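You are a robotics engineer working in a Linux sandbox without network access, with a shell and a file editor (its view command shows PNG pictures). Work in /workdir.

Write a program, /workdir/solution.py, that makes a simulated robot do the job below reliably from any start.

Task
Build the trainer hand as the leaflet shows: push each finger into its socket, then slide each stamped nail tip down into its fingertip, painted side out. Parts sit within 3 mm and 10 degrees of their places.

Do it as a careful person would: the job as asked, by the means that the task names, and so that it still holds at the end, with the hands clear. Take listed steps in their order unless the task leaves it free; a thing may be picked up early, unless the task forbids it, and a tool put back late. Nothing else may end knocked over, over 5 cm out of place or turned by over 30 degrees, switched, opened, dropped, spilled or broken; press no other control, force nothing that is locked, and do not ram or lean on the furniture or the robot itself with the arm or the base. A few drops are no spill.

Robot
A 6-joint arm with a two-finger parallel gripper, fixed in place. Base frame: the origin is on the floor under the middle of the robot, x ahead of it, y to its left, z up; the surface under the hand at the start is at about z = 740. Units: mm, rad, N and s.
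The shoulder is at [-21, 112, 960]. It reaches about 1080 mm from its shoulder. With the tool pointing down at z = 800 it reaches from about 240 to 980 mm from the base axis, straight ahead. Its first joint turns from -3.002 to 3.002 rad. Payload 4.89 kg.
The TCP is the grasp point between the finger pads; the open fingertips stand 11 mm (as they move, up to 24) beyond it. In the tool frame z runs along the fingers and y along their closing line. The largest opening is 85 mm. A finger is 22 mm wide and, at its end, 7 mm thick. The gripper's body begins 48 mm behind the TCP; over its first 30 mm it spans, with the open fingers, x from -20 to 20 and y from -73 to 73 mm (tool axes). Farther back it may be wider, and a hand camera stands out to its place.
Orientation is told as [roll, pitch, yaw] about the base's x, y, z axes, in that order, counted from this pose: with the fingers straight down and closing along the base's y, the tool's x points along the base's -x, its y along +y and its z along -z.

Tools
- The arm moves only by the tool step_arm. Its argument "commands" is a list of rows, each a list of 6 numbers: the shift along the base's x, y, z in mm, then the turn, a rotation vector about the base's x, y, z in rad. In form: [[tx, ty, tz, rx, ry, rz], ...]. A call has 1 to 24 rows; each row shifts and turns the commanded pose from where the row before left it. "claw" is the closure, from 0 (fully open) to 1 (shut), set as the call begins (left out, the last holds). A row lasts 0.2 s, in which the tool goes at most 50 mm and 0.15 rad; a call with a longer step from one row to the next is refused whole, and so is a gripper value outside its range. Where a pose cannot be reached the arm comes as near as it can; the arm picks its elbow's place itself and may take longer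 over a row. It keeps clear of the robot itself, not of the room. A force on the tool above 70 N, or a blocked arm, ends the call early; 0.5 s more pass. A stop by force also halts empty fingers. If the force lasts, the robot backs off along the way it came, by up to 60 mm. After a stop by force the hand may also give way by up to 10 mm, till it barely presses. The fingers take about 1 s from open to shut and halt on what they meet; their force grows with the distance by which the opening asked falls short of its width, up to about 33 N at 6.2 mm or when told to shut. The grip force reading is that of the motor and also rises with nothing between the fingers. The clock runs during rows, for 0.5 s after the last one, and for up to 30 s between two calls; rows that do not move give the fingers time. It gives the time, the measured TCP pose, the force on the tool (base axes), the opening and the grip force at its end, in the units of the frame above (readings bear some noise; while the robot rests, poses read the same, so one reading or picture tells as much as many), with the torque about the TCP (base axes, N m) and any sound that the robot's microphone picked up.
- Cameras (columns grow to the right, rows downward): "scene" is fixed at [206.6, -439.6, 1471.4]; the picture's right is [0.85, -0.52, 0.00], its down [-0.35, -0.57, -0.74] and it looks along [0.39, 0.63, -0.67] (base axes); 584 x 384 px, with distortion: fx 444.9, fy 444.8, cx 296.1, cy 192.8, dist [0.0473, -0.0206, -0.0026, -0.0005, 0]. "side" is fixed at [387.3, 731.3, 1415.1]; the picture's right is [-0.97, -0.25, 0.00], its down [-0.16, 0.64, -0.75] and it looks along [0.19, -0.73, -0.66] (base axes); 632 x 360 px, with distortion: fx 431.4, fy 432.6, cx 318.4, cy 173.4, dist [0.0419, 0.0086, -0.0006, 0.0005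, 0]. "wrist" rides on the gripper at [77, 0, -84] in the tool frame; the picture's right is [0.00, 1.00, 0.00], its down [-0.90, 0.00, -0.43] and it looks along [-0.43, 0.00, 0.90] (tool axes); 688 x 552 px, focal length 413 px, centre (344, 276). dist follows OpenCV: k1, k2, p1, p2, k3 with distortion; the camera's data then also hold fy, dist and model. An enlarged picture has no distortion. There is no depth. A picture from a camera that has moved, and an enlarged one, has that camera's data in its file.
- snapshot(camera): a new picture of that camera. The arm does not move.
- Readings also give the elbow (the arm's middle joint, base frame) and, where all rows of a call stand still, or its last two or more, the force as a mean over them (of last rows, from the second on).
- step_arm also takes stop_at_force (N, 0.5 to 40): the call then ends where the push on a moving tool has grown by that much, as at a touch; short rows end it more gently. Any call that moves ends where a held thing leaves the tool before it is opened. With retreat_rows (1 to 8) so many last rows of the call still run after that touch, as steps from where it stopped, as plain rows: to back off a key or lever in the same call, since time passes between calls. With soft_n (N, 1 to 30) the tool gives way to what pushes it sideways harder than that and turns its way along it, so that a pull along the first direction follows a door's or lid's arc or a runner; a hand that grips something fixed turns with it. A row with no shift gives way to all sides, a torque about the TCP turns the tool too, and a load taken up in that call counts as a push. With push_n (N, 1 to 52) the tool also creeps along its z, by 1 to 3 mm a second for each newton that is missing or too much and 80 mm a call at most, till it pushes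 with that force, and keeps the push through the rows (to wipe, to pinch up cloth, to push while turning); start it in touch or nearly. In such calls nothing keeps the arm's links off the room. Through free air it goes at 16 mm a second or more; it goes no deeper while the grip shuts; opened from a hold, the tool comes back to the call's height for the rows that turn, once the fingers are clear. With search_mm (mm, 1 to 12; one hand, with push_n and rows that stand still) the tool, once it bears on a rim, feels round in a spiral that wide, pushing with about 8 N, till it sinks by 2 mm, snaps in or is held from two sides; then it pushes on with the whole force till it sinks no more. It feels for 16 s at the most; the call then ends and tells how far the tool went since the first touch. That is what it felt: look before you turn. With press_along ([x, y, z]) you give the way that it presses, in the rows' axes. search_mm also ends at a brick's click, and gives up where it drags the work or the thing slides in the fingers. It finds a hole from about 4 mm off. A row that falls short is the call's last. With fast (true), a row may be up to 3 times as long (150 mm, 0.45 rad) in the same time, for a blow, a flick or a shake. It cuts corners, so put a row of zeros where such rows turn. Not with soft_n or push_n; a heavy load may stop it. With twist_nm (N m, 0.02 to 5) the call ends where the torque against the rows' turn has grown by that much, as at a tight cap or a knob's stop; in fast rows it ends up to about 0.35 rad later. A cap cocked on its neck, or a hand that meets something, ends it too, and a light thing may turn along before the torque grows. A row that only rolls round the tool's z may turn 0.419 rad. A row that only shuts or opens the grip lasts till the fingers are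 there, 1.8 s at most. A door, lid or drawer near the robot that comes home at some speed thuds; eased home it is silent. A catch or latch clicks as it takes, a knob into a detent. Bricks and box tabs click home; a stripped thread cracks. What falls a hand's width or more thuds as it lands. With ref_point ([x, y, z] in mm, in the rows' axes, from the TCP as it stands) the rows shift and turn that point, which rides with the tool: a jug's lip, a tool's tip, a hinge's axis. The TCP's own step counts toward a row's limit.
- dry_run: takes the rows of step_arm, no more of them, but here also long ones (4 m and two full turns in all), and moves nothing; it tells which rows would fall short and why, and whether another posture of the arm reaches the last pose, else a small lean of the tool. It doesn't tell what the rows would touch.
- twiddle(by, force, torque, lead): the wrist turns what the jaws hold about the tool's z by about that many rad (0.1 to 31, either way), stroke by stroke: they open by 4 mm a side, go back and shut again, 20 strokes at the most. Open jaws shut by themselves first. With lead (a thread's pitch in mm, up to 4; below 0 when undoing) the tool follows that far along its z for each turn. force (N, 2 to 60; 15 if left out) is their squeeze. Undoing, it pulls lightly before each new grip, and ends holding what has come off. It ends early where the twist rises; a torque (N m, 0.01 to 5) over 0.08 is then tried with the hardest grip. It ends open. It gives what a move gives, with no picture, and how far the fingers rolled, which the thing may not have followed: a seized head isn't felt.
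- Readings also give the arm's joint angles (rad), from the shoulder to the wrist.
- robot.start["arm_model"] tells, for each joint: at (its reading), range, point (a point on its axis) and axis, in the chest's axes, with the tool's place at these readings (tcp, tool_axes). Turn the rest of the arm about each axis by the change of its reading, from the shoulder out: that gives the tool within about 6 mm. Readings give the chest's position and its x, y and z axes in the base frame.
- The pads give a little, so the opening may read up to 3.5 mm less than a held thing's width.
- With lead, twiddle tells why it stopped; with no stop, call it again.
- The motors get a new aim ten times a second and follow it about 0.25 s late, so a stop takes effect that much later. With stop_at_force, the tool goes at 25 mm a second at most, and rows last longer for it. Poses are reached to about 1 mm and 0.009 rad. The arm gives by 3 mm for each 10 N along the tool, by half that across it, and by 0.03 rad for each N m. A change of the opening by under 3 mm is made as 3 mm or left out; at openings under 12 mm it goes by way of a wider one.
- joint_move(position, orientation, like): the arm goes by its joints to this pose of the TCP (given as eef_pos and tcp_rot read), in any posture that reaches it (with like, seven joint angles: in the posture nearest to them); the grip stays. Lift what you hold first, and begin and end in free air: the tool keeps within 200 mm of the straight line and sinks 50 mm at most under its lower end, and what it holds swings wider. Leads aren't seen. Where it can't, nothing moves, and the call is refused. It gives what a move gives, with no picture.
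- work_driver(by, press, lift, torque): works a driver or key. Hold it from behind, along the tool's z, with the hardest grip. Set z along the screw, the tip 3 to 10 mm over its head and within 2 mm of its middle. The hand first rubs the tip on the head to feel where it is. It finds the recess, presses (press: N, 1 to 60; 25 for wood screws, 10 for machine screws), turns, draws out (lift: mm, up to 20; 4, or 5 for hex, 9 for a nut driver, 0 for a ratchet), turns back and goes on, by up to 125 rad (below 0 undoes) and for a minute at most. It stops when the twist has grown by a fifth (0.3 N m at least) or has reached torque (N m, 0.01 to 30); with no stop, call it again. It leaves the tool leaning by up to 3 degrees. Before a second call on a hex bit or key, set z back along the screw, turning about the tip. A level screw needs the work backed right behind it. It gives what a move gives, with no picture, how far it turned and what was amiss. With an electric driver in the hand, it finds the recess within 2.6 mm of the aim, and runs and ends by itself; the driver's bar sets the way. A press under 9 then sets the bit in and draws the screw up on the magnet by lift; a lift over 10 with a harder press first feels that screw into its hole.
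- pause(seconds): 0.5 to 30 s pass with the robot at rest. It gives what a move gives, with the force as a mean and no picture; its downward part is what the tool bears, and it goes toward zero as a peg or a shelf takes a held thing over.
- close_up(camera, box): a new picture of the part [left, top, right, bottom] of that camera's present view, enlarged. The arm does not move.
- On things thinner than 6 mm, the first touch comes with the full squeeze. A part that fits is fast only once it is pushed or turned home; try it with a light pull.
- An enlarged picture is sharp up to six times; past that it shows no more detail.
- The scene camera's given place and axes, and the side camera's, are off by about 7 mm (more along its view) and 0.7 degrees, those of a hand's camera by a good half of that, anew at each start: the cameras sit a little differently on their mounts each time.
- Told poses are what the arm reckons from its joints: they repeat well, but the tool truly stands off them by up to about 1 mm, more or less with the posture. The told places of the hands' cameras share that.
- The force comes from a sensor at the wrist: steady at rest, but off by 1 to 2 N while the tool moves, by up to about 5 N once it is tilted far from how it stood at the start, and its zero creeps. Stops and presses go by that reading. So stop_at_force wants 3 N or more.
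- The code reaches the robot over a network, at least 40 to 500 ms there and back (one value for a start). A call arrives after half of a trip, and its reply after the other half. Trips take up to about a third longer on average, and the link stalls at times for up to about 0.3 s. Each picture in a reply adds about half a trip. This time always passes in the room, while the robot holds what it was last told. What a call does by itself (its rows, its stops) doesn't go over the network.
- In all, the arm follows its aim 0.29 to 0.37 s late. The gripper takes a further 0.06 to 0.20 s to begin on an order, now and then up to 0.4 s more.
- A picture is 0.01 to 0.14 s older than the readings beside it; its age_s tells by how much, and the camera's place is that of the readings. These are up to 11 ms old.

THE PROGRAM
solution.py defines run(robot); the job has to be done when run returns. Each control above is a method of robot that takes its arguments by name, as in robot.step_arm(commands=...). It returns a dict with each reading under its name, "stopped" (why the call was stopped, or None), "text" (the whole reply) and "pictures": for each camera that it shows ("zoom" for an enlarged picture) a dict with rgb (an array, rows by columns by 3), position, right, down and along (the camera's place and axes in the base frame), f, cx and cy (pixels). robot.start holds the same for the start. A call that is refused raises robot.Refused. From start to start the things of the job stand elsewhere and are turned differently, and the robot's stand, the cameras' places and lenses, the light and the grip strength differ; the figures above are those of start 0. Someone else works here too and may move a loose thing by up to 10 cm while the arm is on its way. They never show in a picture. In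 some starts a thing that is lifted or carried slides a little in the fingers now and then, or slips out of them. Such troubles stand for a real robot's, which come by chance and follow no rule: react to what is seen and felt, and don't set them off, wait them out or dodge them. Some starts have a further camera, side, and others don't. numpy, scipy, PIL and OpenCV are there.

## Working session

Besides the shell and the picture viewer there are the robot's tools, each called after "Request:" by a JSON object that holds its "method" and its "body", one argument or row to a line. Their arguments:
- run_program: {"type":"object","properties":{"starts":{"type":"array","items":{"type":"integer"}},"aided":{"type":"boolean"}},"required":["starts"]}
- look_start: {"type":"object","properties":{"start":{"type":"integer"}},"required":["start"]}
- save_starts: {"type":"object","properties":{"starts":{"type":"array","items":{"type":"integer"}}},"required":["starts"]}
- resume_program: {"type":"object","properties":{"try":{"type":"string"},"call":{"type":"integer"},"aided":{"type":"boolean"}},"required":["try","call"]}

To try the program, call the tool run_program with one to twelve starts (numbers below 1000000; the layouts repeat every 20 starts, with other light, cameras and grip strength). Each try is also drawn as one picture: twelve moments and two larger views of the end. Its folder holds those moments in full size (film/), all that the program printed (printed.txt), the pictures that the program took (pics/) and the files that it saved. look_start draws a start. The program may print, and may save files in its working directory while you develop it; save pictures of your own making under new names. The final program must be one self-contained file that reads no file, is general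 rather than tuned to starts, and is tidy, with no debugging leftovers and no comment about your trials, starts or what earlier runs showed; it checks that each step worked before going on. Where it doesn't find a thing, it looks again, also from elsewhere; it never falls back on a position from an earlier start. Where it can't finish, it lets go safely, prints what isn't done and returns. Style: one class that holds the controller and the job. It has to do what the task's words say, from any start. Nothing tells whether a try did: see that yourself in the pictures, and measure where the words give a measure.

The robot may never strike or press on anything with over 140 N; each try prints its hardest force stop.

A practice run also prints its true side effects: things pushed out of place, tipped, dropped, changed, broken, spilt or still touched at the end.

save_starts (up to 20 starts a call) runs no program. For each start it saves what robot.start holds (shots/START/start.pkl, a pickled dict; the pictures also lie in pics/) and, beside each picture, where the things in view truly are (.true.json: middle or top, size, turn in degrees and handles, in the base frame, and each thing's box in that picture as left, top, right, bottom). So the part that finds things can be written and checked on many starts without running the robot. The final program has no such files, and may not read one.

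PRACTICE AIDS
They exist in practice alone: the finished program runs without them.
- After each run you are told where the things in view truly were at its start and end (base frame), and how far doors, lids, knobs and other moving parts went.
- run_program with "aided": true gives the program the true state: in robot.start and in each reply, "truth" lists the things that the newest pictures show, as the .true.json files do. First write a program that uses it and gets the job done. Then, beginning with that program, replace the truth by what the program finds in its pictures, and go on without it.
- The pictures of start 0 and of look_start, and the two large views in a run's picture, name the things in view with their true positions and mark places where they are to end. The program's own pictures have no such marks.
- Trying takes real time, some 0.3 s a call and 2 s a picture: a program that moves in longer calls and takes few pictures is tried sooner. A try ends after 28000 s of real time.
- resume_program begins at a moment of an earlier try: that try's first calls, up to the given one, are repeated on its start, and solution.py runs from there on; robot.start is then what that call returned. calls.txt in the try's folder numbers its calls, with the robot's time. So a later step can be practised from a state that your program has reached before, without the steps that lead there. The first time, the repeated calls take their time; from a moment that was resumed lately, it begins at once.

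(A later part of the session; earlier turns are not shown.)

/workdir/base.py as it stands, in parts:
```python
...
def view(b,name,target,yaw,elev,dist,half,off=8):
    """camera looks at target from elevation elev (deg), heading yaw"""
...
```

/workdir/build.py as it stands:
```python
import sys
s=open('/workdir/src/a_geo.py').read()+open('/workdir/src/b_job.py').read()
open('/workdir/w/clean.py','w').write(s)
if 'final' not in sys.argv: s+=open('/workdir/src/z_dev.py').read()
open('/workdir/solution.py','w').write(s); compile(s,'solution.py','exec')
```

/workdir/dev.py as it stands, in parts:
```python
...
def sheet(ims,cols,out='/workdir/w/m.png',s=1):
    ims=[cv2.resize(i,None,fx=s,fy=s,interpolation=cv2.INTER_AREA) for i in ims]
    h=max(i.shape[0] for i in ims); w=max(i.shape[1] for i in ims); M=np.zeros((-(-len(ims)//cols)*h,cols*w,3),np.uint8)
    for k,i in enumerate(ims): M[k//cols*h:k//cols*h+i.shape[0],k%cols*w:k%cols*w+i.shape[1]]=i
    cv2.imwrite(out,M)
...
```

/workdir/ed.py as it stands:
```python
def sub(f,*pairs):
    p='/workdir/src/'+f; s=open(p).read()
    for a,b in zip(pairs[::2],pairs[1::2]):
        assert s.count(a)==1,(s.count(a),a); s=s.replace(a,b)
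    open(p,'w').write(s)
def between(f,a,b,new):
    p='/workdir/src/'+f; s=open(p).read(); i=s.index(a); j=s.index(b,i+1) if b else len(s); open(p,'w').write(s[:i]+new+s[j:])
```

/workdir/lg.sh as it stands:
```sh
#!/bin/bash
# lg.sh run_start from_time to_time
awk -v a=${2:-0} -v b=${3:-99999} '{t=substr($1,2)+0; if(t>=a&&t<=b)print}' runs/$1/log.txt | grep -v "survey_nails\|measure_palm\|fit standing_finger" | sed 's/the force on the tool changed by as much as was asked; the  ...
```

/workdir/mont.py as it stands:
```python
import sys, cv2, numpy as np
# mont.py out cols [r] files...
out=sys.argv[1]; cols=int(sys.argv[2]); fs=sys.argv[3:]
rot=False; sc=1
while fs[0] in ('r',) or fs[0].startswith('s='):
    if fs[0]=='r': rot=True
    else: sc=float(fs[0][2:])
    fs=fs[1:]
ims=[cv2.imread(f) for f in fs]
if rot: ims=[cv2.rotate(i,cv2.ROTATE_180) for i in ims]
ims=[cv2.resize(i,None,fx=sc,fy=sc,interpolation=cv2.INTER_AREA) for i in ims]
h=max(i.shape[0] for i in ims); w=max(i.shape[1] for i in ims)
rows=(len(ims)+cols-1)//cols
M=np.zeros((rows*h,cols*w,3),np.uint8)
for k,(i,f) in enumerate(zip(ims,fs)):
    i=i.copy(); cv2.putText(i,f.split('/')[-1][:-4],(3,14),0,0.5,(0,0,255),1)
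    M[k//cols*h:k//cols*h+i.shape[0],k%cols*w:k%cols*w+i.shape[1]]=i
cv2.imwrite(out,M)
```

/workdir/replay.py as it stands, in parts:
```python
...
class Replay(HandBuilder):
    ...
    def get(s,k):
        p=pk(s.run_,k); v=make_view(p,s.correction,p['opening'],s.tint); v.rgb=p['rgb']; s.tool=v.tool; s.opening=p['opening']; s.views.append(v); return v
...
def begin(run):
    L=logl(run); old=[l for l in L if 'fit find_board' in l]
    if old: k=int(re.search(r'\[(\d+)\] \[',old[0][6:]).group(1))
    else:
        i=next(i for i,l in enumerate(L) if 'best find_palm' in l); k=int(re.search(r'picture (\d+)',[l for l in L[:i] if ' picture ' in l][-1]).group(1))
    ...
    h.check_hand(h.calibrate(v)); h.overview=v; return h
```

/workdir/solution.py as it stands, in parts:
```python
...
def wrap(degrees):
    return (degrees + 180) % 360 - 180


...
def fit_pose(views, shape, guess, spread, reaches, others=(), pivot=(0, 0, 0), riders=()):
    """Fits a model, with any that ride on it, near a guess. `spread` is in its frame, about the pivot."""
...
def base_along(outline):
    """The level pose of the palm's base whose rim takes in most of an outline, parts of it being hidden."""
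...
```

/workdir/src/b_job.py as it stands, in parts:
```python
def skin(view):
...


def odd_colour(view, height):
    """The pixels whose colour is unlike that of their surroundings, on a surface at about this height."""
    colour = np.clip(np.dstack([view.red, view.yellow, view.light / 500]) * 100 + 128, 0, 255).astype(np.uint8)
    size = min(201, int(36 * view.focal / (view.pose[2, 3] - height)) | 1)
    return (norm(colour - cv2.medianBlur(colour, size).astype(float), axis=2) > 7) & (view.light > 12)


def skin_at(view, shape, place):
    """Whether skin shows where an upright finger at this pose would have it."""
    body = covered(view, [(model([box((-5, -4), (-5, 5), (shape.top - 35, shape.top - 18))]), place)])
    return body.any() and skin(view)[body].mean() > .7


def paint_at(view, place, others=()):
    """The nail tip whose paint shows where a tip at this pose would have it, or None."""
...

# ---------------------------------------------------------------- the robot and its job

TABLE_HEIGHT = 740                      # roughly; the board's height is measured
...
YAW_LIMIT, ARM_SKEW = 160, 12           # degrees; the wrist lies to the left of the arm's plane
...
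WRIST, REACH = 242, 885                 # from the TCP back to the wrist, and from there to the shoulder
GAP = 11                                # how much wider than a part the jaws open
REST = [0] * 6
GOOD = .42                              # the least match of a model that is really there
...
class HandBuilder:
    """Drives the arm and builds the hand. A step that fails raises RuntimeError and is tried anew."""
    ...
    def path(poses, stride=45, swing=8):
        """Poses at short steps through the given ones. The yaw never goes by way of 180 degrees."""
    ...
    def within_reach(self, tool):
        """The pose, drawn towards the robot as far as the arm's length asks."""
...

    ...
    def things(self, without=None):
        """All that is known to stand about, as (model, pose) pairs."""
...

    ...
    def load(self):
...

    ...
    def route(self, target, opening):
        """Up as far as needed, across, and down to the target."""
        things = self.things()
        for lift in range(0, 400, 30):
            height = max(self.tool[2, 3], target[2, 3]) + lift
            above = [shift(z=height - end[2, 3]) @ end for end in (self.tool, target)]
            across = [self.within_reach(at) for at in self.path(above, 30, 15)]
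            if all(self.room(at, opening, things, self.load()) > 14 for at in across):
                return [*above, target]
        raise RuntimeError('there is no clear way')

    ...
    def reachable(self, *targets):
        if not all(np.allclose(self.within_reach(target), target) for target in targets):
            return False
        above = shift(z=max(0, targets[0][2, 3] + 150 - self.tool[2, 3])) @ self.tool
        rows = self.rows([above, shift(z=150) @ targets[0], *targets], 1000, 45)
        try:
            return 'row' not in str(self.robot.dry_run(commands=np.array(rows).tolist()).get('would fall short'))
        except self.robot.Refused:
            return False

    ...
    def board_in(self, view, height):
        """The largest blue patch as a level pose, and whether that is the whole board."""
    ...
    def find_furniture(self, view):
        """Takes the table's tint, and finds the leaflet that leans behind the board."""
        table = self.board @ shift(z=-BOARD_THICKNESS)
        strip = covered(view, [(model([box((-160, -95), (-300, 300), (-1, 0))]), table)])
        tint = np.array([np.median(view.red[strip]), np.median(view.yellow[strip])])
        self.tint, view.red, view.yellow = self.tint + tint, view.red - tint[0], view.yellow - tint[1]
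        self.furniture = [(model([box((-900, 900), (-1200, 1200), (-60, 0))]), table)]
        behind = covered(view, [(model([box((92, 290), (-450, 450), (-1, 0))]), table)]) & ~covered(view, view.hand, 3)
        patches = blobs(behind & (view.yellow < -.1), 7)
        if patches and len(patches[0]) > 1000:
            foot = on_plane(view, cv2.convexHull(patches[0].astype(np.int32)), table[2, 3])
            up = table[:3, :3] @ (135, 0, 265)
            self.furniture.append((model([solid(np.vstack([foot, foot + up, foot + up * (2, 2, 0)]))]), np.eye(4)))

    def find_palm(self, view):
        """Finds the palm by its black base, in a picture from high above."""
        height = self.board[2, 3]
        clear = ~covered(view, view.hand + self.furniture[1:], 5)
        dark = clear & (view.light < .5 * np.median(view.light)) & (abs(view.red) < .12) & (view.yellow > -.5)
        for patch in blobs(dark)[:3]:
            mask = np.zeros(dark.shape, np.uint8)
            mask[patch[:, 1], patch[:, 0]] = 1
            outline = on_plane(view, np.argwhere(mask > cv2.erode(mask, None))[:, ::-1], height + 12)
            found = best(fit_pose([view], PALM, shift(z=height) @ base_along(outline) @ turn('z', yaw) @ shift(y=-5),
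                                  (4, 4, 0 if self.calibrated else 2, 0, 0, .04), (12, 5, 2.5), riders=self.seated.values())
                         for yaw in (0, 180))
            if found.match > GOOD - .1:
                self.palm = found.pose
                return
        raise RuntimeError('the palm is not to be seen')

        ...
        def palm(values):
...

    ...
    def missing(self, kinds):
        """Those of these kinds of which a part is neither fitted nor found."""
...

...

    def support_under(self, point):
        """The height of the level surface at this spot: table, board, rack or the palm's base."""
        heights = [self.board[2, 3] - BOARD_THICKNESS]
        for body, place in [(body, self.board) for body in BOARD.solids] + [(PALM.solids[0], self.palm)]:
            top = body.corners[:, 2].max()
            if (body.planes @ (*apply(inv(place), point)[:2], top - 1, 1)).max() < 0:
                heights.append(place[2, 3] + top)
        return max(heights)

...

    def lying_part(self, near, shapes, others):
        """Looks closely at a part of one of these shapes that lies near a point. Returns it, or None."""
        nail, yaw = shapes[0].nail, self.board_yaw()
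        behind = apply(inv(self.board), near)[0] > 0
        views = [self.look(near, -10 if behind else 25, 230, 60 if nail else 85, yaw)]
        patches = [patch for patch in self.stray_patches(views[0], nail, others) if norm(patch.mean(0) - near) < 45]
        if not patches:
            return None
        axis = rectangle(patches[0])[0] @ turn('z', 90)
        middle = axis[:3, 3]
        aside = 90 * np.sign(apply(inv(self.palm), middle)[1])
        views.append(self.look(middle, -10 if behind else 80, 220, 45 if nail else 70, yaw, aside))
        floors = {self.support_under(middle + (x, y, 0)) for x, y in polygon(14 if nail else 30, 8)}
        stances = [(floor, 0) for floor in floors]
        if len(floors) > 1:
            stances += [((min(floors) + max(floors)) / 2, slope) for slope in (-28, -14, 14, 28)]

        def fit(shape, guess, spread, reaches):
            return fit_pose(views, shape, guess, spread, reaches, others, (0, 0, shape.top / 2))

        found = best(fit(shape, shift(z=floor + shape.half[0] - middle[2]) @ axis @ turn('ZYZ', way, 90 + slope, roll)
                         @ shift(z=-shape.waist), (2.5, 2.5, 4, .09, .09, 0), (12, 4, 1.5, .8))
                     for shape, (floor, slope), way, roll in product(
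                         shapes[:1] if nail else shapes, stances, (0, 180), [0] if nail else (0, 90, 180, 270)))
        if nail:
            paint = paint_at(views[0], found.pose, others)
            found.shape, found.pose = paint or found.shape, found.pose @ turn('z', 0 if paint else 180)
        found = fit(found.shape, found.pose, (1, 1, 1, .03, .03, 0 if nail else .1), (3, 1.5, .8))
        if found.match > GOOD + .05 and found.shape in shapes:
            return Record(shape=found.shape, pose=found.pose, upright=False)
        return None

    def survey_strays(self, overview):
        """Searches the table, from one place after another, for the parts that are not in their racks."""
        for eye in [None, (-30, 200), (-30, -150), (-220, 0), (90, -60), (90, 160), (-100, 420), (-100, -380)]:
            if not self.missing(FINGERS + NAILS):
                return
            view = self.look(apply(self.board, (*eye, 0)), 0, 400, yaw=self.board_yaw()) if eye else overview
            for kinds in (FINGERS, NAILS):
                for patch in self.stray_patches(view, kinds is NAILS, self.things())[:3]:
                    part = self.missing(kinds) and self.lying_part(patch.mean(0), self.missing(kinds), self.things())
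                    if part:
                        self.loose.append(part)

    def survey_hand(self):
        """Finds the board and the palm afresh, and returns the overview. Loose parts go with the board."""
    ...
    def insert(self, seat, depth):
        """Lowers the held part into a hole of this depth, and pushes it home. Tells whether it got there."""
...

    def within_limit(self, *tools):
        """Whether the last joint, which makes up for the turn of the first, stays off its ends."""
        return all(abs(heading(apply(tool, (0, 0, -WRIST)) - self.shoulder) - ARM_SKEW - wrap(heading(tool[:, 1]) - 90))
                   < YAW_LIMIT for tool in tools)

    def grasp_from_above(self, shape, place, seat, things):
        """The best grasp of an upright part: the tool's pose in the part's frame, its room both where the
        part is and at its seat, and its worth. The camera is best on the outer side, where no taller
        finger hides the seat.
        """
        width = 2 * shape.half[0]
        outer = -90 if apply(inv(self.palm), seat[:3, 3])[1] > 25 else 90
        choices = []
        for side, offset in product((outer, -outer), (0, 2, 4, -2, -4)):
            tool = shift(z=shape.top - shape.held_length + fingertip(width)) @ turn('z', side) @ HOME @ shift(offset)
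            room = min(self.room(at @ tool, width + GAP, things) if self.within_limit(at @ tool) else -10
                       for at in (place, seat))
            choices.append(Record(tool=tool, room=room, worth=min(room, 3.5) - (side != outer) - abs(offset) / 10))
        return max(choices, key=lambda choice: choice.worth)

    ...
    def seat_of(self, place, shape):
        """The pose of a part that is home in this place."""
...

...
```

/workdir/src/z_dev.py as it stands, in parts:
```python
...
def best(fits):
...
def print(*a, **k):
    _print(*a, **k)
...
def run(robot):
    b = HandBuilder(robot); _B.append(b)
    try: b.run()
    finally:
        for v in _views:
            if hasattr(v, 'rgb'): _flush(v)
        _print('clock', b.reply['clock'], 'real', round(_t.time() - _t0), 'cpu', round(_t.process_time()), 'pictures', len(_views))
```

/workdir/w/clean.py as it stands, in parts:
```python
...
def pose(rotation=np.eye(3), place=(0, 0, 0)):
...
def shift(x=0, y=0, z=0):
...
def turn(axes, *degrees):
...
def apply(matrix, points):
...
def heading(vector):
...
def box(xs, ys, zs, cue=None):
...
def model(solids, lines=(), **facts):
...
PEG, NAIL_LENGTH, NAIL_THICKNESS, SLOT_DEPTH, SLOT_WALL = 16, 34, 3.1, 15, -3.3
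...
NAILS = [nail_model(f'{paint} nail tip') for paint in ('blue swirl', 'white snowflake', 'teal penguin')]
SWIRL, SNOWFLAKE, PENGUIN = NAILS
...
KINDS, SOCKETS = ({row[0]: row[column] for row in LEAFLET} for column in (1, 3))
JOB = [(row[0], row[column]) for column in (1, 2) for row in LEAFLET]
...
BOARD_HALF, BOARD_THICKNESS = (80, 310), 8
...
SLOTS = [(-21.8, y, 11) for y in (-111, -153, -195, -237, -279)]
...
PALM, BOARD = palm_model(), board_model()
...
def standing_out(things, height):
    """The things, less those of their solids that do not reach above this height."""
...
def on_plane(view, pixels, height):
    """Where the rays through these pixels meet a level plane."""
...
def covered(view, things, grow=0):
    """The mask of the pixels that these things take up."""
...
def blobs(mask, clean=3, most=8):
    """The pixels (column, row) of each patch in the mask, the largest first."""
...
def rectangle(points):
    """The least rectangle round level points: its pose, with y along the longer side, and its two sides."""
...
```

View /workdir/w/m.png

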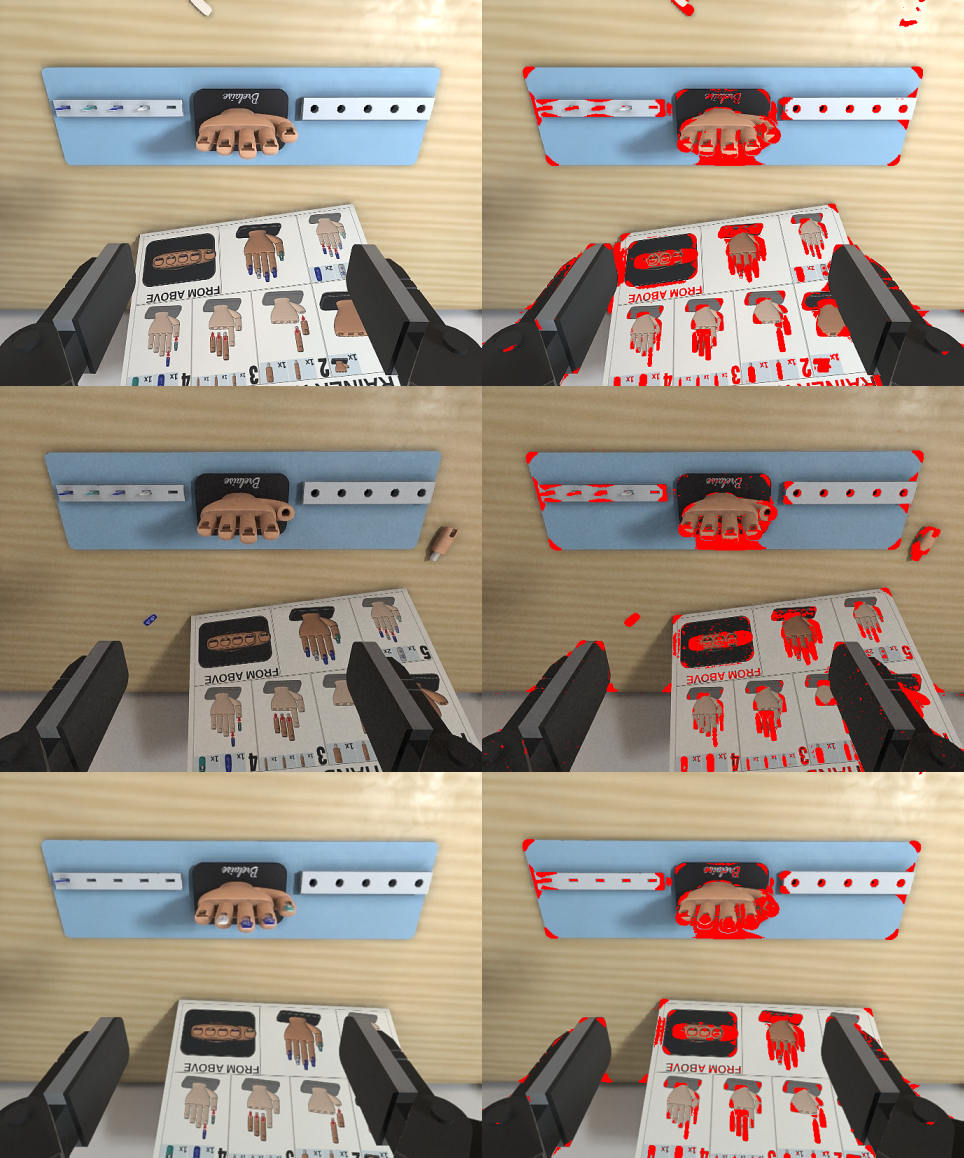

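```bash
cd /workdir && python - <<'E'
from ed import *
between('b_job.py','def odd_colour','def skin_at','''def odd_colour(view, surfaces, unseen):
    """The pixels whose colour is unlike that of the surface there: one of these, topmost first, or the table."""
    colour = np.clip(np.dstack([view.red, view.yellow, view.light / 500]) * 100 + 128, 0, 255).astype(np.uint8)
    size = min(201, int(36 * view.focal / (view.pose[2, 3] - surfaces[0][1][2, 3])) | 1)
    odd, rest = ~unseen & (view.light > 12), ~unseen
    for mask in [covered(view, [surface]) for surface in surfaces] + [rest]:
        own, rest = rest & mask, rest & ~mask
        if own.any():
            filled = np.where(own[..., None], colour, np.median(colour[own], axis=0).astype(np.uint8))
            alike = norm(colour - cv2.medianBlur(filled, size).astype(float), axis=2) < 7
            odd &= ~(alike & (cv2.dilate(own.astype(np.uint8), None, iterations=2) > 0))
    return odd


''')
between('b_job.py','    def support_under','    def lying_part','''    def surfaces(self):
        """What a part may lie on besides the table, topmost first: the palm's base, the racks and the board."""
        return [(model(PALM.solids[:1]), self.palm)] + [(model([body]), self.board) for body in BOARD.solids[::-1]]

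    def support_under(self, point):
        """The height of the level surface at this spot."""
        for shape, place in self.surfaces():
            top = shape.solids[0].corners[:, 2].max()
            if (shape.solids[0].planes @ (*apply(inv(place), point)[:2], top - 1, 1)).max() < 0:
                return place[2, 3] + top
        return self.board[2, 3] - BOARD_THICKNESS

    def over_table(self, point):
        return (abs(apply(inv(self.board), point)[:2]) < WORK_AREA).all()

    def stray_patches(self, view, nail, others):
        """The level poses of the patches that may be a lying nail tip, or finger, the likeliest first."""
        unseen = covered(view, standing_out(others, self.board[2, 3] + 20) + view.hand, 2)
        mask = odd_colour(view, self.surfaces(), unseen) if nail else skin(view) & ~unseen
        least, usual, most = ((6, 16), (13, 34), (26, 48)) if nail else ((9, 15), (21, 55), (45, 115))
        patches = [rectangle(on_plane(view, pixels, self.board[2, 3] + (0 if nail else 8))) for pixels in blobs(mask, 5, 30)]
        patches.sort(key=lambda patch: norm(np.log(np.add(patch[1:], 1) / usual)))
        return [place for place, *sides in patches
                if np.less(least, sides).all() and np.less(sides, most).all() and self.over_table(place[:3, 3])]

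''')
sub('b_job.py','''        patches = [patch for patch in self.stray_patches(views[0], nail, others) if norm(patch.mean(0) - near) < 45]
''','''        patches = [patch for patch in self.stray_patches(views[0], nail, others) if norm(patch[:3, 3] - near) < 45]
''','''        axis = rectangle(patches[0])[0] @ turn('z', 90)
''','''        axis = patches[0] @ turn('z', 90)
''','''            paint = paint_at(views[0], found.pose, others)
''','''            paint = patterned(views[0], found.pose) and paint_at(views[0], found.pose, others)
''','''found.match > GOOD + .05 and found.shape in shapes:''','''found.match > GOOD + .05 and any(found.shape is shape for shape in shapes):''',
'''        for eye in [None, (-30, 200), (-30, -150), (-220, 0), (90, -60), (90, 160), (-100, 420), (-100, -380)]:
''','''        examined = []
        for eye in [None, (-50, -120), (-50, 180), (-260, -120), (-260, 180), (90, -150), (90, 150), (-100, 360), (-100, -330)]:
''','''                for patch in self.stray_patches(view, kinds is NAILS, self.things())[:3]:
                    part = self.missing(kinds) and self.lying_part(patch.mean(0), self.missing(kinds), self.things())
                    if part:
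                        self.loose.append(part)
''','''                for patch in self.stray_patches(view, kinds is NAILS, self.things())[:3]:
                    if self.missing(kinds) and all(norm(patch[:3, 3] - spot) > 6 for spot in examined):
                        examined.append(patch[:3, 3])
                        part = self.lying_part(patch[:3, 3], self.missing(kinds), self.things())
                        self.loose += [part] if part else []
''','''# ---------------------------------------------------------------- the robot and its job
''','''def patterned(view, place):
    """Whether a nail tip at this pose shows one of its painted patterns, and not its plain back."""
    face = covered(view, [(model([box((-1.5, 1.5), (-3.5, 3.5), (6, 30))]), place)])
    return face.any() and np.ptp(np.percentile(view.yellow[face], (3, 97))) > .25


# ---------------------------------------------------------------- the robot and its job
''','''GAP = 11 ''','''WORK_AREA = (340, 450)                  # how far from the board's middle the wrist may go
GAP = 11 ''',
'''        if not all(np.allclose(self.within_reach(target), target) for target in targets):
''','''        if not all(np.allclose(self.within_reach(target), target) and self.over_table(apply(target, (0, 0, -WRIST)))
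                   for target in targets):
''','for lift in range(0, 400, 30):','for lift in range(0, 400, 15):')
E
python build.py; cat > w/t9.py <<'E'
import sys; sys.path.insert(0,'/workdir')
from replay import *
from dev import sheet,ld
ims=[]
for run,k in (('016_start34',33),('015_start27',85),('015_start29',48)):
    h=begin(run); v=h.get(k); h.board,ok=h.board_in(v,h.board[2,3]); h.find_furniture(v)
    h.seated={(p,False):(s,shift(*SOCKETS[p])@shift(z=-PEG)) for p,s in JOB[:5]}
    h.find_palm(v); print(run,ok,h.board[:3,3],h.palm[:3,3],heading(h.palm[:,0]))
    h.loose=[Record(shape=SWIRL,pose=h.board@shift(x,y),upright=True) for x,y,z in SLOTS[1:]]
    for v in [v]+([h.get(k) for k in (34,36,38)] if '34' in run else []):
        oth=h.things(); un=covered(v,standing_out(oth,768)+v.hand,2)
        t=time.time(); m=odd_colour(v,h.surfaces(),un); im=v.rgb[:,:,::-1].copy(); im[m]=(0,0,255); im[un]//=2; ims+=[im]
        print(time.time()-t,[apply(inv(h.board),p[:3,3]).round() for p in h.stray_patches(v,True,oth)])
sheet(ims,3,s=.7)
E
python w/t9.py
```

```text
016_start34 True [595.76  81.3  748.25] [595.91  76.06 748.25] 0.2016517076790888
0.17969346046447754 [array([-17.,  96.,  -0.]), array([-20., -79.,   0.]), array([-139.,  268.,    0.]), array([-155.,  -51.,   -0.])]
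0.20512747764587402 [array([ -20., -113.,   -0.])]
0.14114809036254883 []
0.06518936157226562 [array([-162.,  -58.,   -0.])]
015_start27 True [744.05  79.49 747.74] [744.31  74.26 747.74] 0.3263200886739175
0.17911839485168457 [array([ 230., -186.,    0.]), array([ 45., 350.,   0.]), array([ 85., 344.,   0.])]
015_start29 True [645.57 -19.79 748.33] [645.91 -24.66 748.33] -0.008926008366909285
0.21559357643127441 [array([-17.,  97.,   0.]), array([235., 271.,   0.]), array([-20., -79.,   0.])]
```

View /workdir/w/m.png

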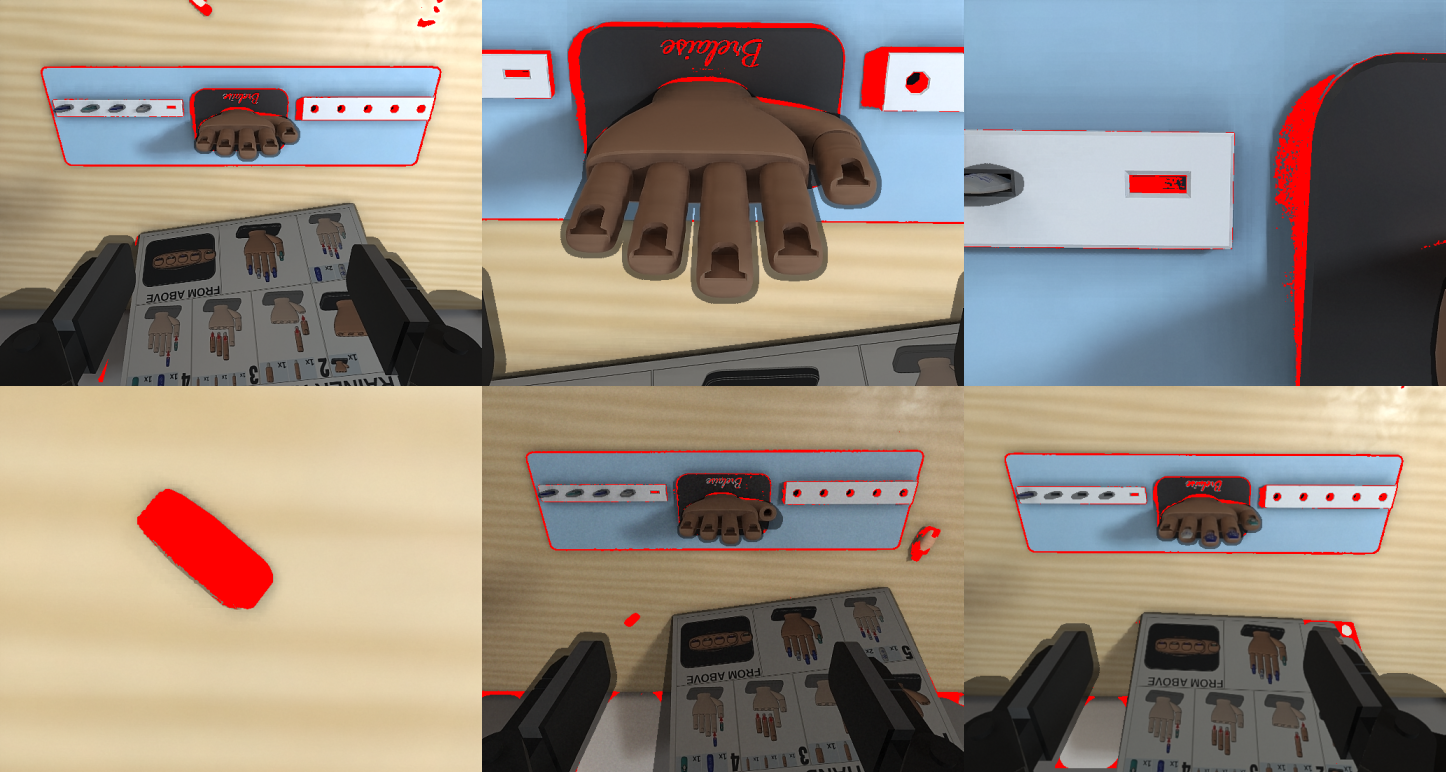

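```bash
cd /workdir && python - <<'E'
from ed import *
sub('b_job.py','''            alike = norm(colour - cv2.medianBlur(filled, size).astype(float), axis=2) < 7
''','''            change = colour - cv2.medianBlur(filled, size).astype(float)
            shaded = change[..., 2] < -1.5
            alike = np.where(shaded, norm(change[..., :2], axis=2) < 25, norm(change, axis=2) < 7)
''','''        patches = blobs(behind & (view.yellow < -.1), 7)
        if patches and len(patches[0]) > 1000:
            foot = on_plane(view, cv2.convexHull(patches[0].astype(np.int32)), table[2, 3])
''','''        patches = [patch for patch in blobs(behind & (view.yellow < -.1), 5) if len(patch) > 200]
        if patches:
            foot = on_plane(view, cv2.convexHull(np.vstack(patches).astype(np.int32)), table[2, 3])
''')
E
python build.py; python w/t9.py; cp w/m.png w/m2.png; cat > w/t10.py <<'E'
import sys; sys.path.insert(0,'/workdir')
from replay import *
from dev import sheet,ld
ims=[]
for run in sorted(os.listdir('runs')):
  if run>='014':
    h=begin(run); v=h.overview
    un=covered(v,h.furniture[1:]); im=v.rgb[:,:,::-1].copy(); im[un,1]=0; cv2.putText(im,run,(0,30),0,1,(0,0,255),2); ims.append(im)
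sheet(ims,4,s=.5)
E
python w/t10.py
```

```text
016_start34 True [595.76  81.3  748.25] [595.91  76.06 748.25] 0.2016517076790888
0.24801921844482422 [array([-139.,  268.,    0.]), array([-156.,  -50.,    0.])]
0.2523844242095947 []
0.18217778205871582 []
0.07489585876464844 [array([-162.,  -57.,   -0.])]
015_start27 True [744.05  79.49 747.74] [744.31  74.26 747.74] 0.3263200886739175
0.27373504638671875 [array([ 93., 352.,   0.])]
015_start29 True [645.57 -19.79 748.33] [645.91 -24.66 748.33] -0.008926008366909285
0.27318263053894043 []
```

View /workdir/w/m.png

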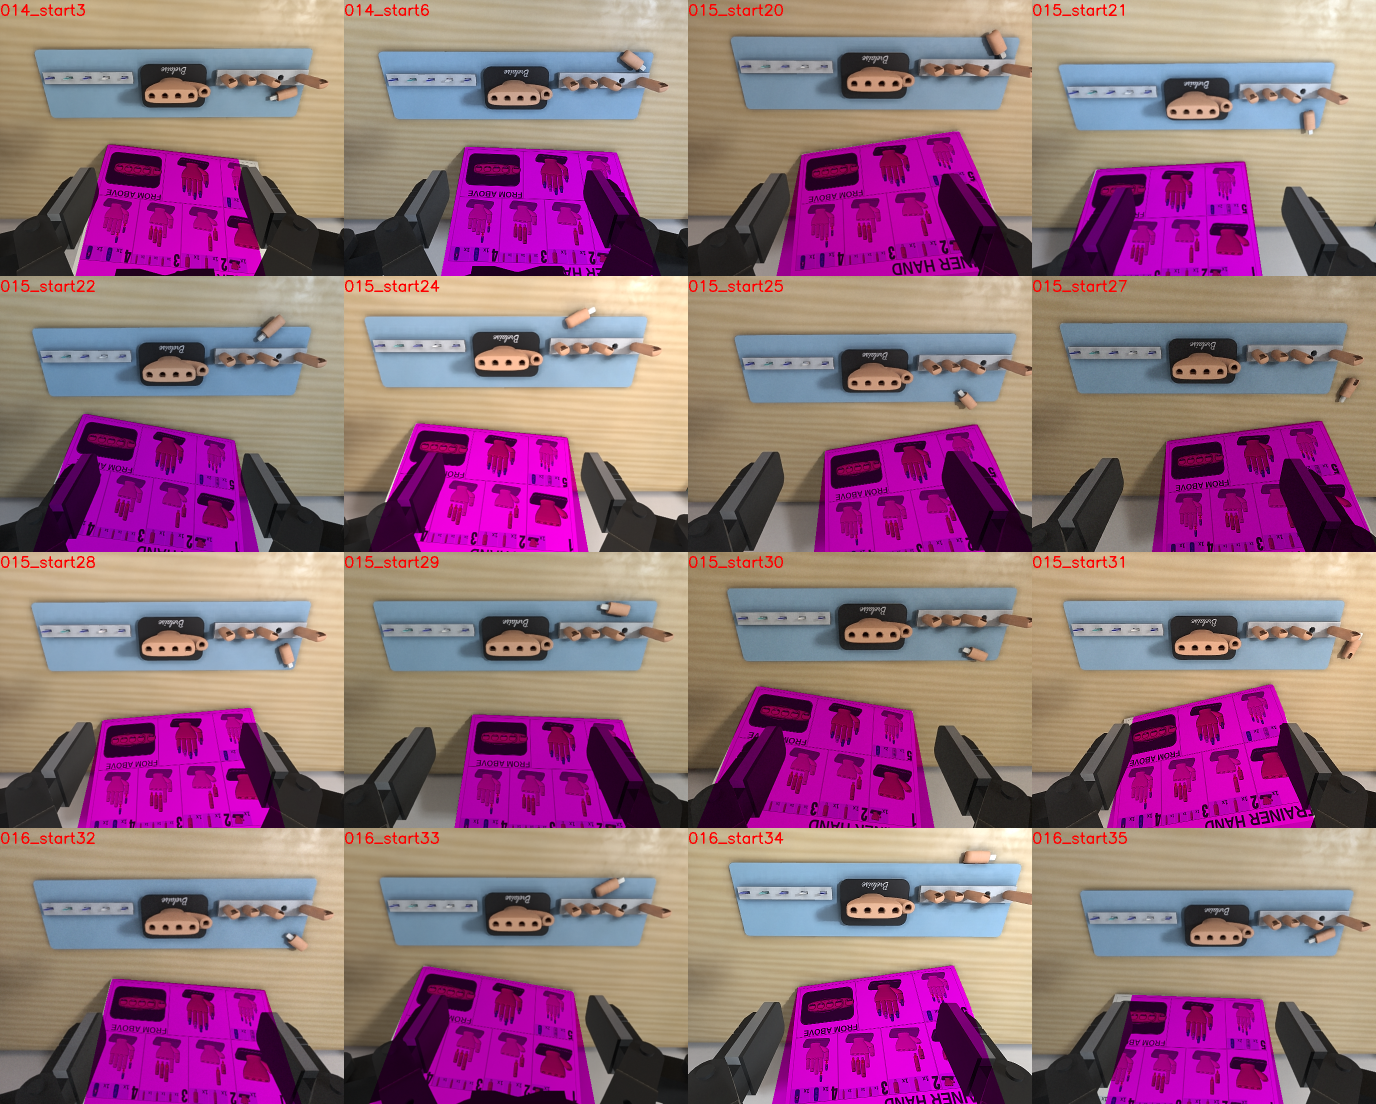

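```bash
cd /workdir && python - <<'E'
from ed import *
sub('b_job.py','if len(patch) > 200]','if len(patch) > 450]')
sub('z_dev.py','''    b = HandBuilder(robot); _B.append(b)
''','''    if 'arm_model' not in robot.start:
        robot.start = dict(robot.step_arm(commands=[[0] * 6]), arm_model={'point': [[60, 0, 0]]})
    b = HandBuilder(robot); _B.append(b)
''')
E
python build.py; python w/t9.py; python -c "
import pickle; s=pickle.load(open('shots/0/start.pkl','rb')); print(s['arm_model']['point'][0], s['chest position'])"; grep -n "" runs/016_start34/calls.txt | sed -n 183,192p | cut -c1-150
```

```text
016_start34 True [595.76  81.3  748.25] [595.91  76.06 748.25] 0.2016517076790888
0.24816417694091797 [array([-139.,  268.,    0.]), array([-156.,  -50.,    0.])]
0.24129343032836914 []
0.17465662956237793 []
0.07357597351074219 [array([-162.,  -57.,   -0.])]
015_start27 True [744.05  79.49 747.74] [744.31  74.26 747.74] 0.3263200886739175
0.23107457160949707 [array([ 230., -186.,    0.]), array([ 93., 352.,   0.])]
015_start29 True [645.57 -19.79 748.33] [645.91 -24.66 748.33] -0.008926008366909285
0.22178912162780762 [array([233., 272.,  -0.])]
[60.0, 0.0, 0.0] [-0.0, 0.0, 959.9]
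183:183 385.4 s step_arm
184:184 387.7 s step_arm
185:185 389.3 s step_arm
186:186 390.4 s step_arm
187:187 391.9 s step_arm
188:188 394.4 s step_arm
189:189 396.3 s step_arm
190:190 400.2 s step_arm
191:191 400.4 s snapshot
192:192 402.9 s step_arm
```

Request:
{"method": "resume_program", "body": {
  "try": "016_start34",
  "call": 189
}}

```text
start 34: the program ran to its end; ended at 450 s after 30 calls; force stops 0; side effects: none; picture: runs/017_start34/film.png
truly, at the start (base frame, mm): trainer long finger middle [575.0, 364.0, 798.0], turned -76.0 degrees; trainer thumb middle [503.0, 297.0, 750.0], turned 0.0 degrees; trainer medium finger middle [575.0, 280.0, 791.0], turned -112.0 degrees; trainer little finger middle [575.0, 238.0, 784.0], turned -82.0 degrees; trainer medium finger middle [575.0, 196.0, 791.0], turned -65.0 degrees; blue swirl nail tip middle [573.0, -31.0, 765.0], turned -90.0 degrees; white snowflake nail tip middle [573.0, -73.0, 765.0], turned -90.0 degrees; blue swirl nail tip middle [573.0, -115.0, 765.0], turned -90.0 degrees; teal penguin nail tip middle [573.0, -157.0, 765.0], turned -90.0 degrees; blue swirl nail tip middle [573.0, -199.0, 765.0], turned -90.0 degrees
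truly, at the end (base frame, mm): trainer long finger middle [595.0, 87.0, 882.0], turned -90.0 degrees; trainer thumb middle [595.0, 144.0, 829.0], turned -90.0 degrees; trainer medium finger middle [595.0, 62.0, 875.0], turned -90.0 degrees; trainer little finger middle [595.0, 36.0, 868.0], turned -90.0 degrees; trainer medium finger middle [595.0, 113.0, 875.0], turned -90.0 degrees; blue swirl nail tip middle [433.0, 22.0, 742.0], turned -39.0 degrees; white snowflake nail tip middle [573.0, -73.0, 765.0], turned -90.0 degrees; blue swirl nail tip middle [573.0, -115.0, 765.0], turned -90.0 degrees; teal penguin nail tip middle [573.0, -157.0, 765.0], turned -90.0 degrees; blue swirl nail tip middle [573.0, -199.0, 765.0], turned -90.0 degrees
Setback: the wrist camera cannot be calibrated
Setback: the arm did not get there (None)
Setback: the arm did not get there (None)
Setback: the arm did not get there (None)
Setback: the arm did not get there (None)
Setback: the arm did not get there (None)
Not done: the medium finger (index)
Not done: the thumb (thumb)
Not done: the long finger (middle)
Not done: the medium finger (ring)
Not done: the little finger (little)
Not done: the blue swirl nail tip (index)
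Not done: the teal penguin nail tip (thumb)
Not done: the blue swirl nail tip (middle)
Not done: the white snowflake nail tip (ring)
Not done: the blue swirl nail tip (little)
clock 450.0 real 545 cpu 3 pictures 5
```

```bash
cd /workdir && ./lg.sh 017_start34 0 999 220 | head -40
```

```text
[401] picture 0 look [ 598.15   51.23 1153.66]
[401]    best aim_by_pads  [-0.01  1.05  6.25] 0.78
[401]    fit board_in  [0] [-0.04  0.07  2.53 -0.06] 0.81 1061
[401]    best find_palm  [596.46  85.99 749.33] 0.55
[407] picture 1 look [596.58  43.82 964.89]
[414] picture 2 look [596.72 108.28 964.31]
[424] picture 3 look [ 650.47   74.29 1029.92]
[424]    fit calibrate  [1, 2, 3] [ 0.06  0.08 -0.01  0.01] 0.33 -156
[428] picture 4 calibrate [ 650.46   74.28 1029.83]
[428]    fit aim_camera  [0, 1, 2, 3, 4] [ 0.01 -0.    0.01 -0.02 -0.02 -0.05 -0.   -0.13  0.08  0.03] 0.55 52
[428]    fit aim_camera  [0, 1, 2, 3, 4] [-0.02  0.01  0.04  0.    0.01 -0.01  0.    0.01 -0.02  0.01] 0.55 51
[428] !! Setback: the wrist camera cannot be calibrated
[434] !! Setback: the arm did not get there (None)
[437] !! Setback: the arm did not get there (None)
[441] !! Setback: the arm did not get there (None)
[445] !! Setback: the arm did not get there (None)
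[449] !! Setback: the arm did not get there (None)
[450] !! Not done: the medium finger (index)
[450] !! Not done: the thumb (thumb)
[450] !! Not done: the long finger (middle)
[450] !! Not done: the medium finger (ring)
[450] !! Not done: the little finger (little)
[450] !! Not done: the blue swirl nail tip (index)
[450] !! Not done: the teal penguin nail tip (thumb)
[450] !! Not done: the blue swirl nail tip (middle)
[450] !! Not done: the white snowflake nail tip (ring)
[450] !! Not done: the blue swirl nail tip (little)
```

```bash
cd /workdir && python - <<'E'
from ed import *
between('b_job.py','    def within_limit','    def grasp_from_above','''    def within_limit(self, *tools):
        """Whether the last joint, which makes up for the turn of the first, stays off its ends."""
        for tool in tools:
            bearing, yaw = heading(apply(tool, (0, 0, -WRIST)) - self.shoulder), wrap(heading(tool[:, 1]) - 90)
            if abs(bearing - ARM_SKEW - yaw) > YAW_LIMIT or abs(yaw) > 172:
                return False
        return True

''')
sub('b_job.py','''            found = best(fit_pose([view], PALM, shift(z=height) @ base_along(outline) @ turn('z', yaw) @ shift(y=-5),
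                                  (4, 4, 0 if self.calibrated else 2, 0, 0, .04), (12, 5, 2.5), riders=self.seated.values())
                         for yaw in (0, 180))
''','''            base = shift(z=height) @ base_along(outline)
            guesses = [base @ turn('z', yaw) @ shift(y=-5) for yaw in (0, 180)]
            if self.seated:
                guesses = [max(guesses, key=lambda guess: guess[:, 0] @ self.palm[:, 0])]
            found = best(fit_pose([view], PALM, guess, (4, 4, 0 if self.calibrated else 2, 0, 0, .04), (12, 5, 2.5),
                                  riders=self.seated.values()) for guess in guesses)
''')
sub('z_dev.py','''    b = HandBuilder(robot); _B.append(b)
''','''    b = HandBuilder(robot); _B.append(b)
    if _SEED:
        b.palm = shift(0, 0, 0)
        for place, shape in JOB[:_SEED]: b.seated[place, shape.nail] = shape, b.seat_of(place, shape)
        b.palm = shift(0, 0, -500)
''')
s=open('build.py').read()
s=s.replace("s+=open('/workdir/src/z_dev.py').read()","s+='\\n_SEED = 0; _DROP = {}\\n'+''.join('_'+a+'\\n' for a in sys.argv[1:])+open('/workdir/src/z_dev.py').read()")
open('build.py','w').write(s)
E
python build.py SEED=5; grep -n "_SEED" solution.py
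```

```text
1373:_SEED = 0; _DROP = {}
1374:_SEED=5
1446:    if _SEED:
1448:        for place, shape in JOB[:_SEED]: b.seated[place, shape.nail] = shape, b.seat_of(place, shape)
```

Request:
{"method": "resume_program", "body": {
  "try": "016_start34",
  "call": 189
}}

```text
start 34: the program ran to its end; ended at 551 s after 79 calls; force stops 0; side effects: none; picture: runs/018_start34/film.png
truly, at the start (base frame, mm): trainer long finger middle [575.0, 364.0, 798.0], turned -76.0 degrees; trainer thumb middle [503.0, 297.0, 750.0], turned 0.0 degrees; trainer medium finger middle [575.0, 280.0, 791.0], turned -112.0 degrees; trainer little finger middle [575.0, 238.0, 784.0], turned -82.0 degrees; trainer medium finger middle [575.0, 196.0, 791.0], turned -65.0 degrees; blue swirl nail tip middle [573.0, -31.0, 765.0], turned -90.0 degrees; white snowflake nail tip middle [573.0, -73.0, 765.0], turned -90.0 degrees; blue swirl nail tip middle [573.0, -115.0, 765.0], turned -90.0 degrees; teal penguin nail tip middle [573.0, -157.0, 765.0], turned -90.0 degrees; blue swirl nail tip middle [573.0, -199.0, 765.0], turned -90.0 degrees
truly, at the end (base frame, mm): trainer long finger middle [595.0, 87.0, 882.0], turned -90.0 degrees; trainer thumb middle [595.0, 144.0, 829.0], turned -90.0 degrees; trainer medium finger middle [595.0, 62.0, 875.0], turned -90.0 degrees; trainer little finger middle [595.0, 36.0, 868.0], turned -90.0 degrees; trainer medium finger middle [595.0, 113.0, 875.0], turned -90.0 degrees; blue swirl nail tip middle [433.0, 22.0, 742.0], turned -39.0 degrees; white snowflake nail tip middle [573.0, -73.0, 765.0], turned -90.0 degrees; blue swirl nail tip middle [573.0, -115.0, 765.0], turned -90.0 degrees;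 teal penguin nail tip middle [573.0, -157.0, 765.0], turned -90.0 degrees; blue swirl nail tip middle [573.0, -199.0, 765.0], turned -90.0 degrees; trainer palm middle [595.0, 81.0, 798.0], turned -90.0 degrees; blue parts board middle [595.0, 80.0, 752.0], turned -90.0 degrees; trainer hand leaflet middle [882.0, 101.0, 873.0], turned -81.0 degrees
Setback: the wrist camera cannot be calibrated
Setback: the wrist camera cannot be calibrated
Setback: the wrist camera cannot be calibrated
Setback: the wrist camera cannot be calibrated
Setback: the wrist camera cannot be calibrated
Setback: the wrist camera cannot be calibrated
Not done: the blue swirl nail tip (index)
Not done: the teal penguin nail tip (thumb)
Not done: the blue swirl nail tip (middle)
Not done: the white snowflake nail tip (ring)
Not done: the blue swirl nail tip (little)
clock 550.7 real 190 cpu 10 pictures 30
```

```bash
cd /workdir && ./lg.sh 018_start34 0 430 220 | head -40; grep -h "fit aim_camera" runs/016*/log.txt | cut -c1-150; python mont.py w/m.png 3 s=0.7 runs/018_start34/o00[0-4].jpg
```

```text
[401] picture 0 look [ 598.15   51.23 1153.66]
[401]    best aim_by_pads  [-0.01  1.05  6.25] 0.78
[401]    fit board_in  [0] [-0.04  0.08  2.55 -0.06] 0.81 1058
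[401]    best find_palm  [596.36  75.96 748.09] 0.74
[407] picture 1 look [596.35  53.61 964.1 ]
[414] picture 2 look [596.51 117.75 962.76]
[419] picture 3 look [ 543.47   88.46 1028.65]
[419]    fit calibrate  [1, 2, 3] [-0.05  0.18  0.9  -0.13] 0.35 -125
[423] picture 4 calibrate [ 543.48   88.48 1028.65]
[423]    fit aim_camera  [0, 1, 2, 3, 4] [-0.06 -0.05  0.04 -0.05 -0.   -0.08  0.12 -0.15  0.38  0.1 ] 0.56 102
[423]    fit aim_camera  [0, 1, 2, 3, 4] [ 0.01  0.01  0.02  0.   -0.    0.01 -0.   -0.01 -0.   -0.  ] 0.56 105
[423] !! Setback: the wrist camera cannot be calibrated
[427] picture 5 look [ 573.04   81.52 1153.65]
[427]    best aim_by_pads  [0.01 1.06 6.23] 0.79
[427]    fit board_in  [5] [-0.09  0.13  1.87 -0.09] 0.78 978
[427]    best find_palm  [596.21  75.89 747.93] 0.71
[26]    fit aim_camera  [1, 2, 3, 4, 5] [ 0.8  -0.04 -0.14 -0.04 -0.3   0.21 -0.06 -0.02  0.21 -0.28] 0.7 658
[26]    fit aim_camera  [1, 2, 3, 4, 5] [-0.04  0.1  -0.01  0.02  0.01 -0.01  0.    0.02  0.04  0.01] 0.7 654
[28]    fit aim_camera  [1, 2, 3, 4, 5] [-0.01  0.13 -0.31  0.1   0.02  0.01 -0.06  0.14 -0.51 -0.01] 0.7 644
[28]    fit aim_camera  [1, 2, 3, 4, 5] [-0.01 -0.02 -0.05 -0.    0.    0.   -0.    0.01 -0.03 -0.  ] 0.7 646
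[26]    fit aim_camera  [0, 1, 2, 3, 4] [-0.09  0.08 -0.07  0.03  0.05 -0.   -0.04  0.09 -0.23 -0.01] 0.77 828
[26]    fit aim_camera  [0, 1, 2, 3, 4] [ 0.    0.03 -0.03  0.01 -0.    0.01 -0.    0.01  0.01 -0.01] 0.77 836
[22]    fit aim_camera  [0, 1, 2, 3, 4] [-0.02  0.13  0.01  0.05  0.05  0.07 -0.06  0.12 -0.25 -0.14] 0.74 772
[22]    fit aim_camera  [0, 1, 2, 3, 4] [-0.01  0.02  0.08  0.01  0.   -0.   -0.    0.   -0.08  0.  ] 0.74 770
```

View /workdir/w/m.png

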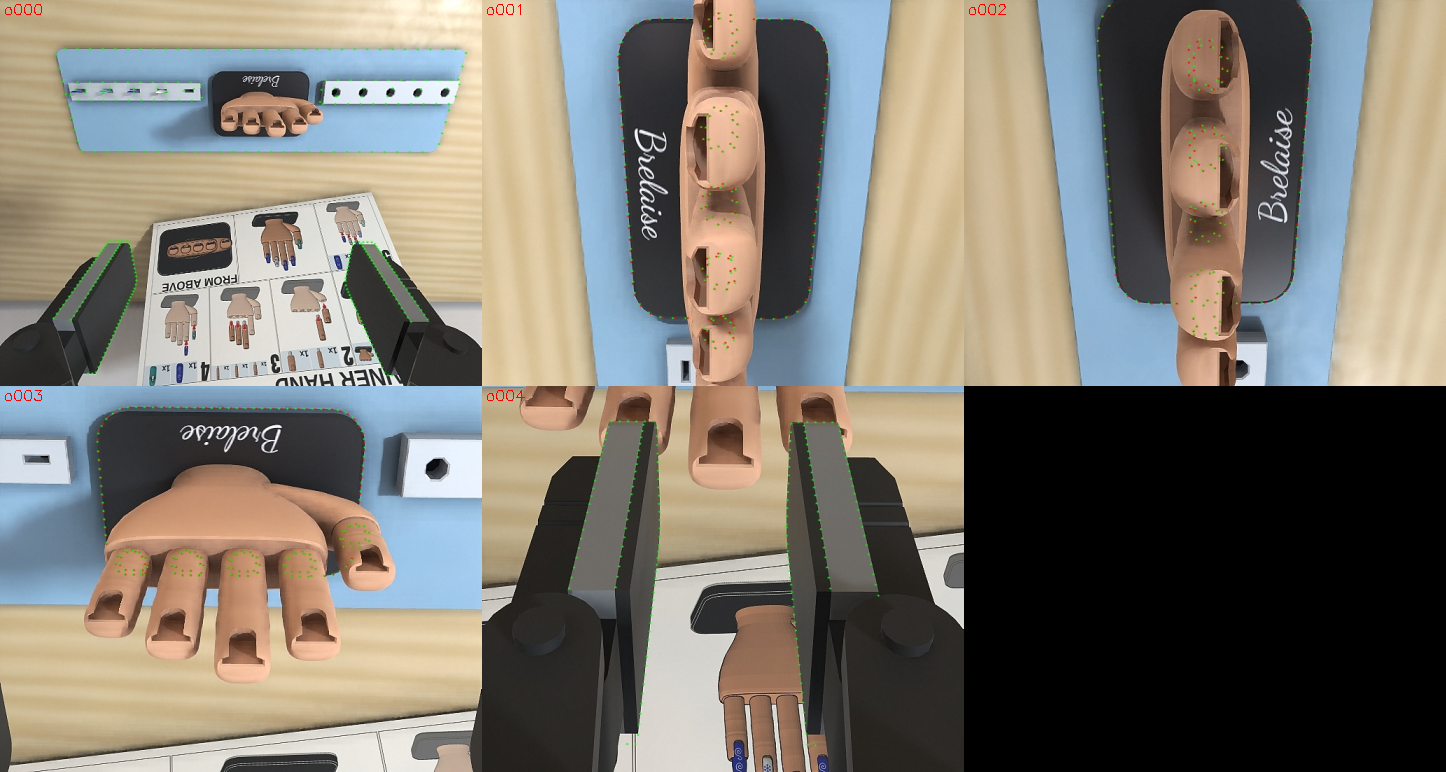

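```bash
cd /workdir && cat > build.py <<'E'
import sys
s=open('/workdir/src/a_geo.py').read()+open('/workdir/src/b_job.py').read()
open('/workdir/w/clean.py','w').write(s)
if 'final' not in sys.argv:
    s+='\n_SEED = 0; _DROP = {}; _STATE = None\n'
    for a in sys.argv[1:]:
        if '=' in a: s+='_'+a+'\n'
        else:
            import replay; h=replay.begin(a); s+='_STATE = '+repr([x.tolist() for x in (h.correction,h.board,h.palm)])+'\n'
    s+=open('/workdir/src/z_dev.py').read()
open('/workdir/solution.py','w').write(s); compile(s,'solution.py','exec')
E
python - <<'E'
from ed import *
between('z_dev.py','    if _SEED:','    try: b.run()','''    if _STATE:
        b.correction, b.board, b.palm = map(np.array, _STATE); b.calibrated = True
        for place, shape in JOB[:_SEED]: b.seated[place, shape.nail] = shape, inv(b.palm) @ b.seat_of(place, shape)
''')
E
python build.py 016_start34 SEED=5
```

```text
(no output)
```

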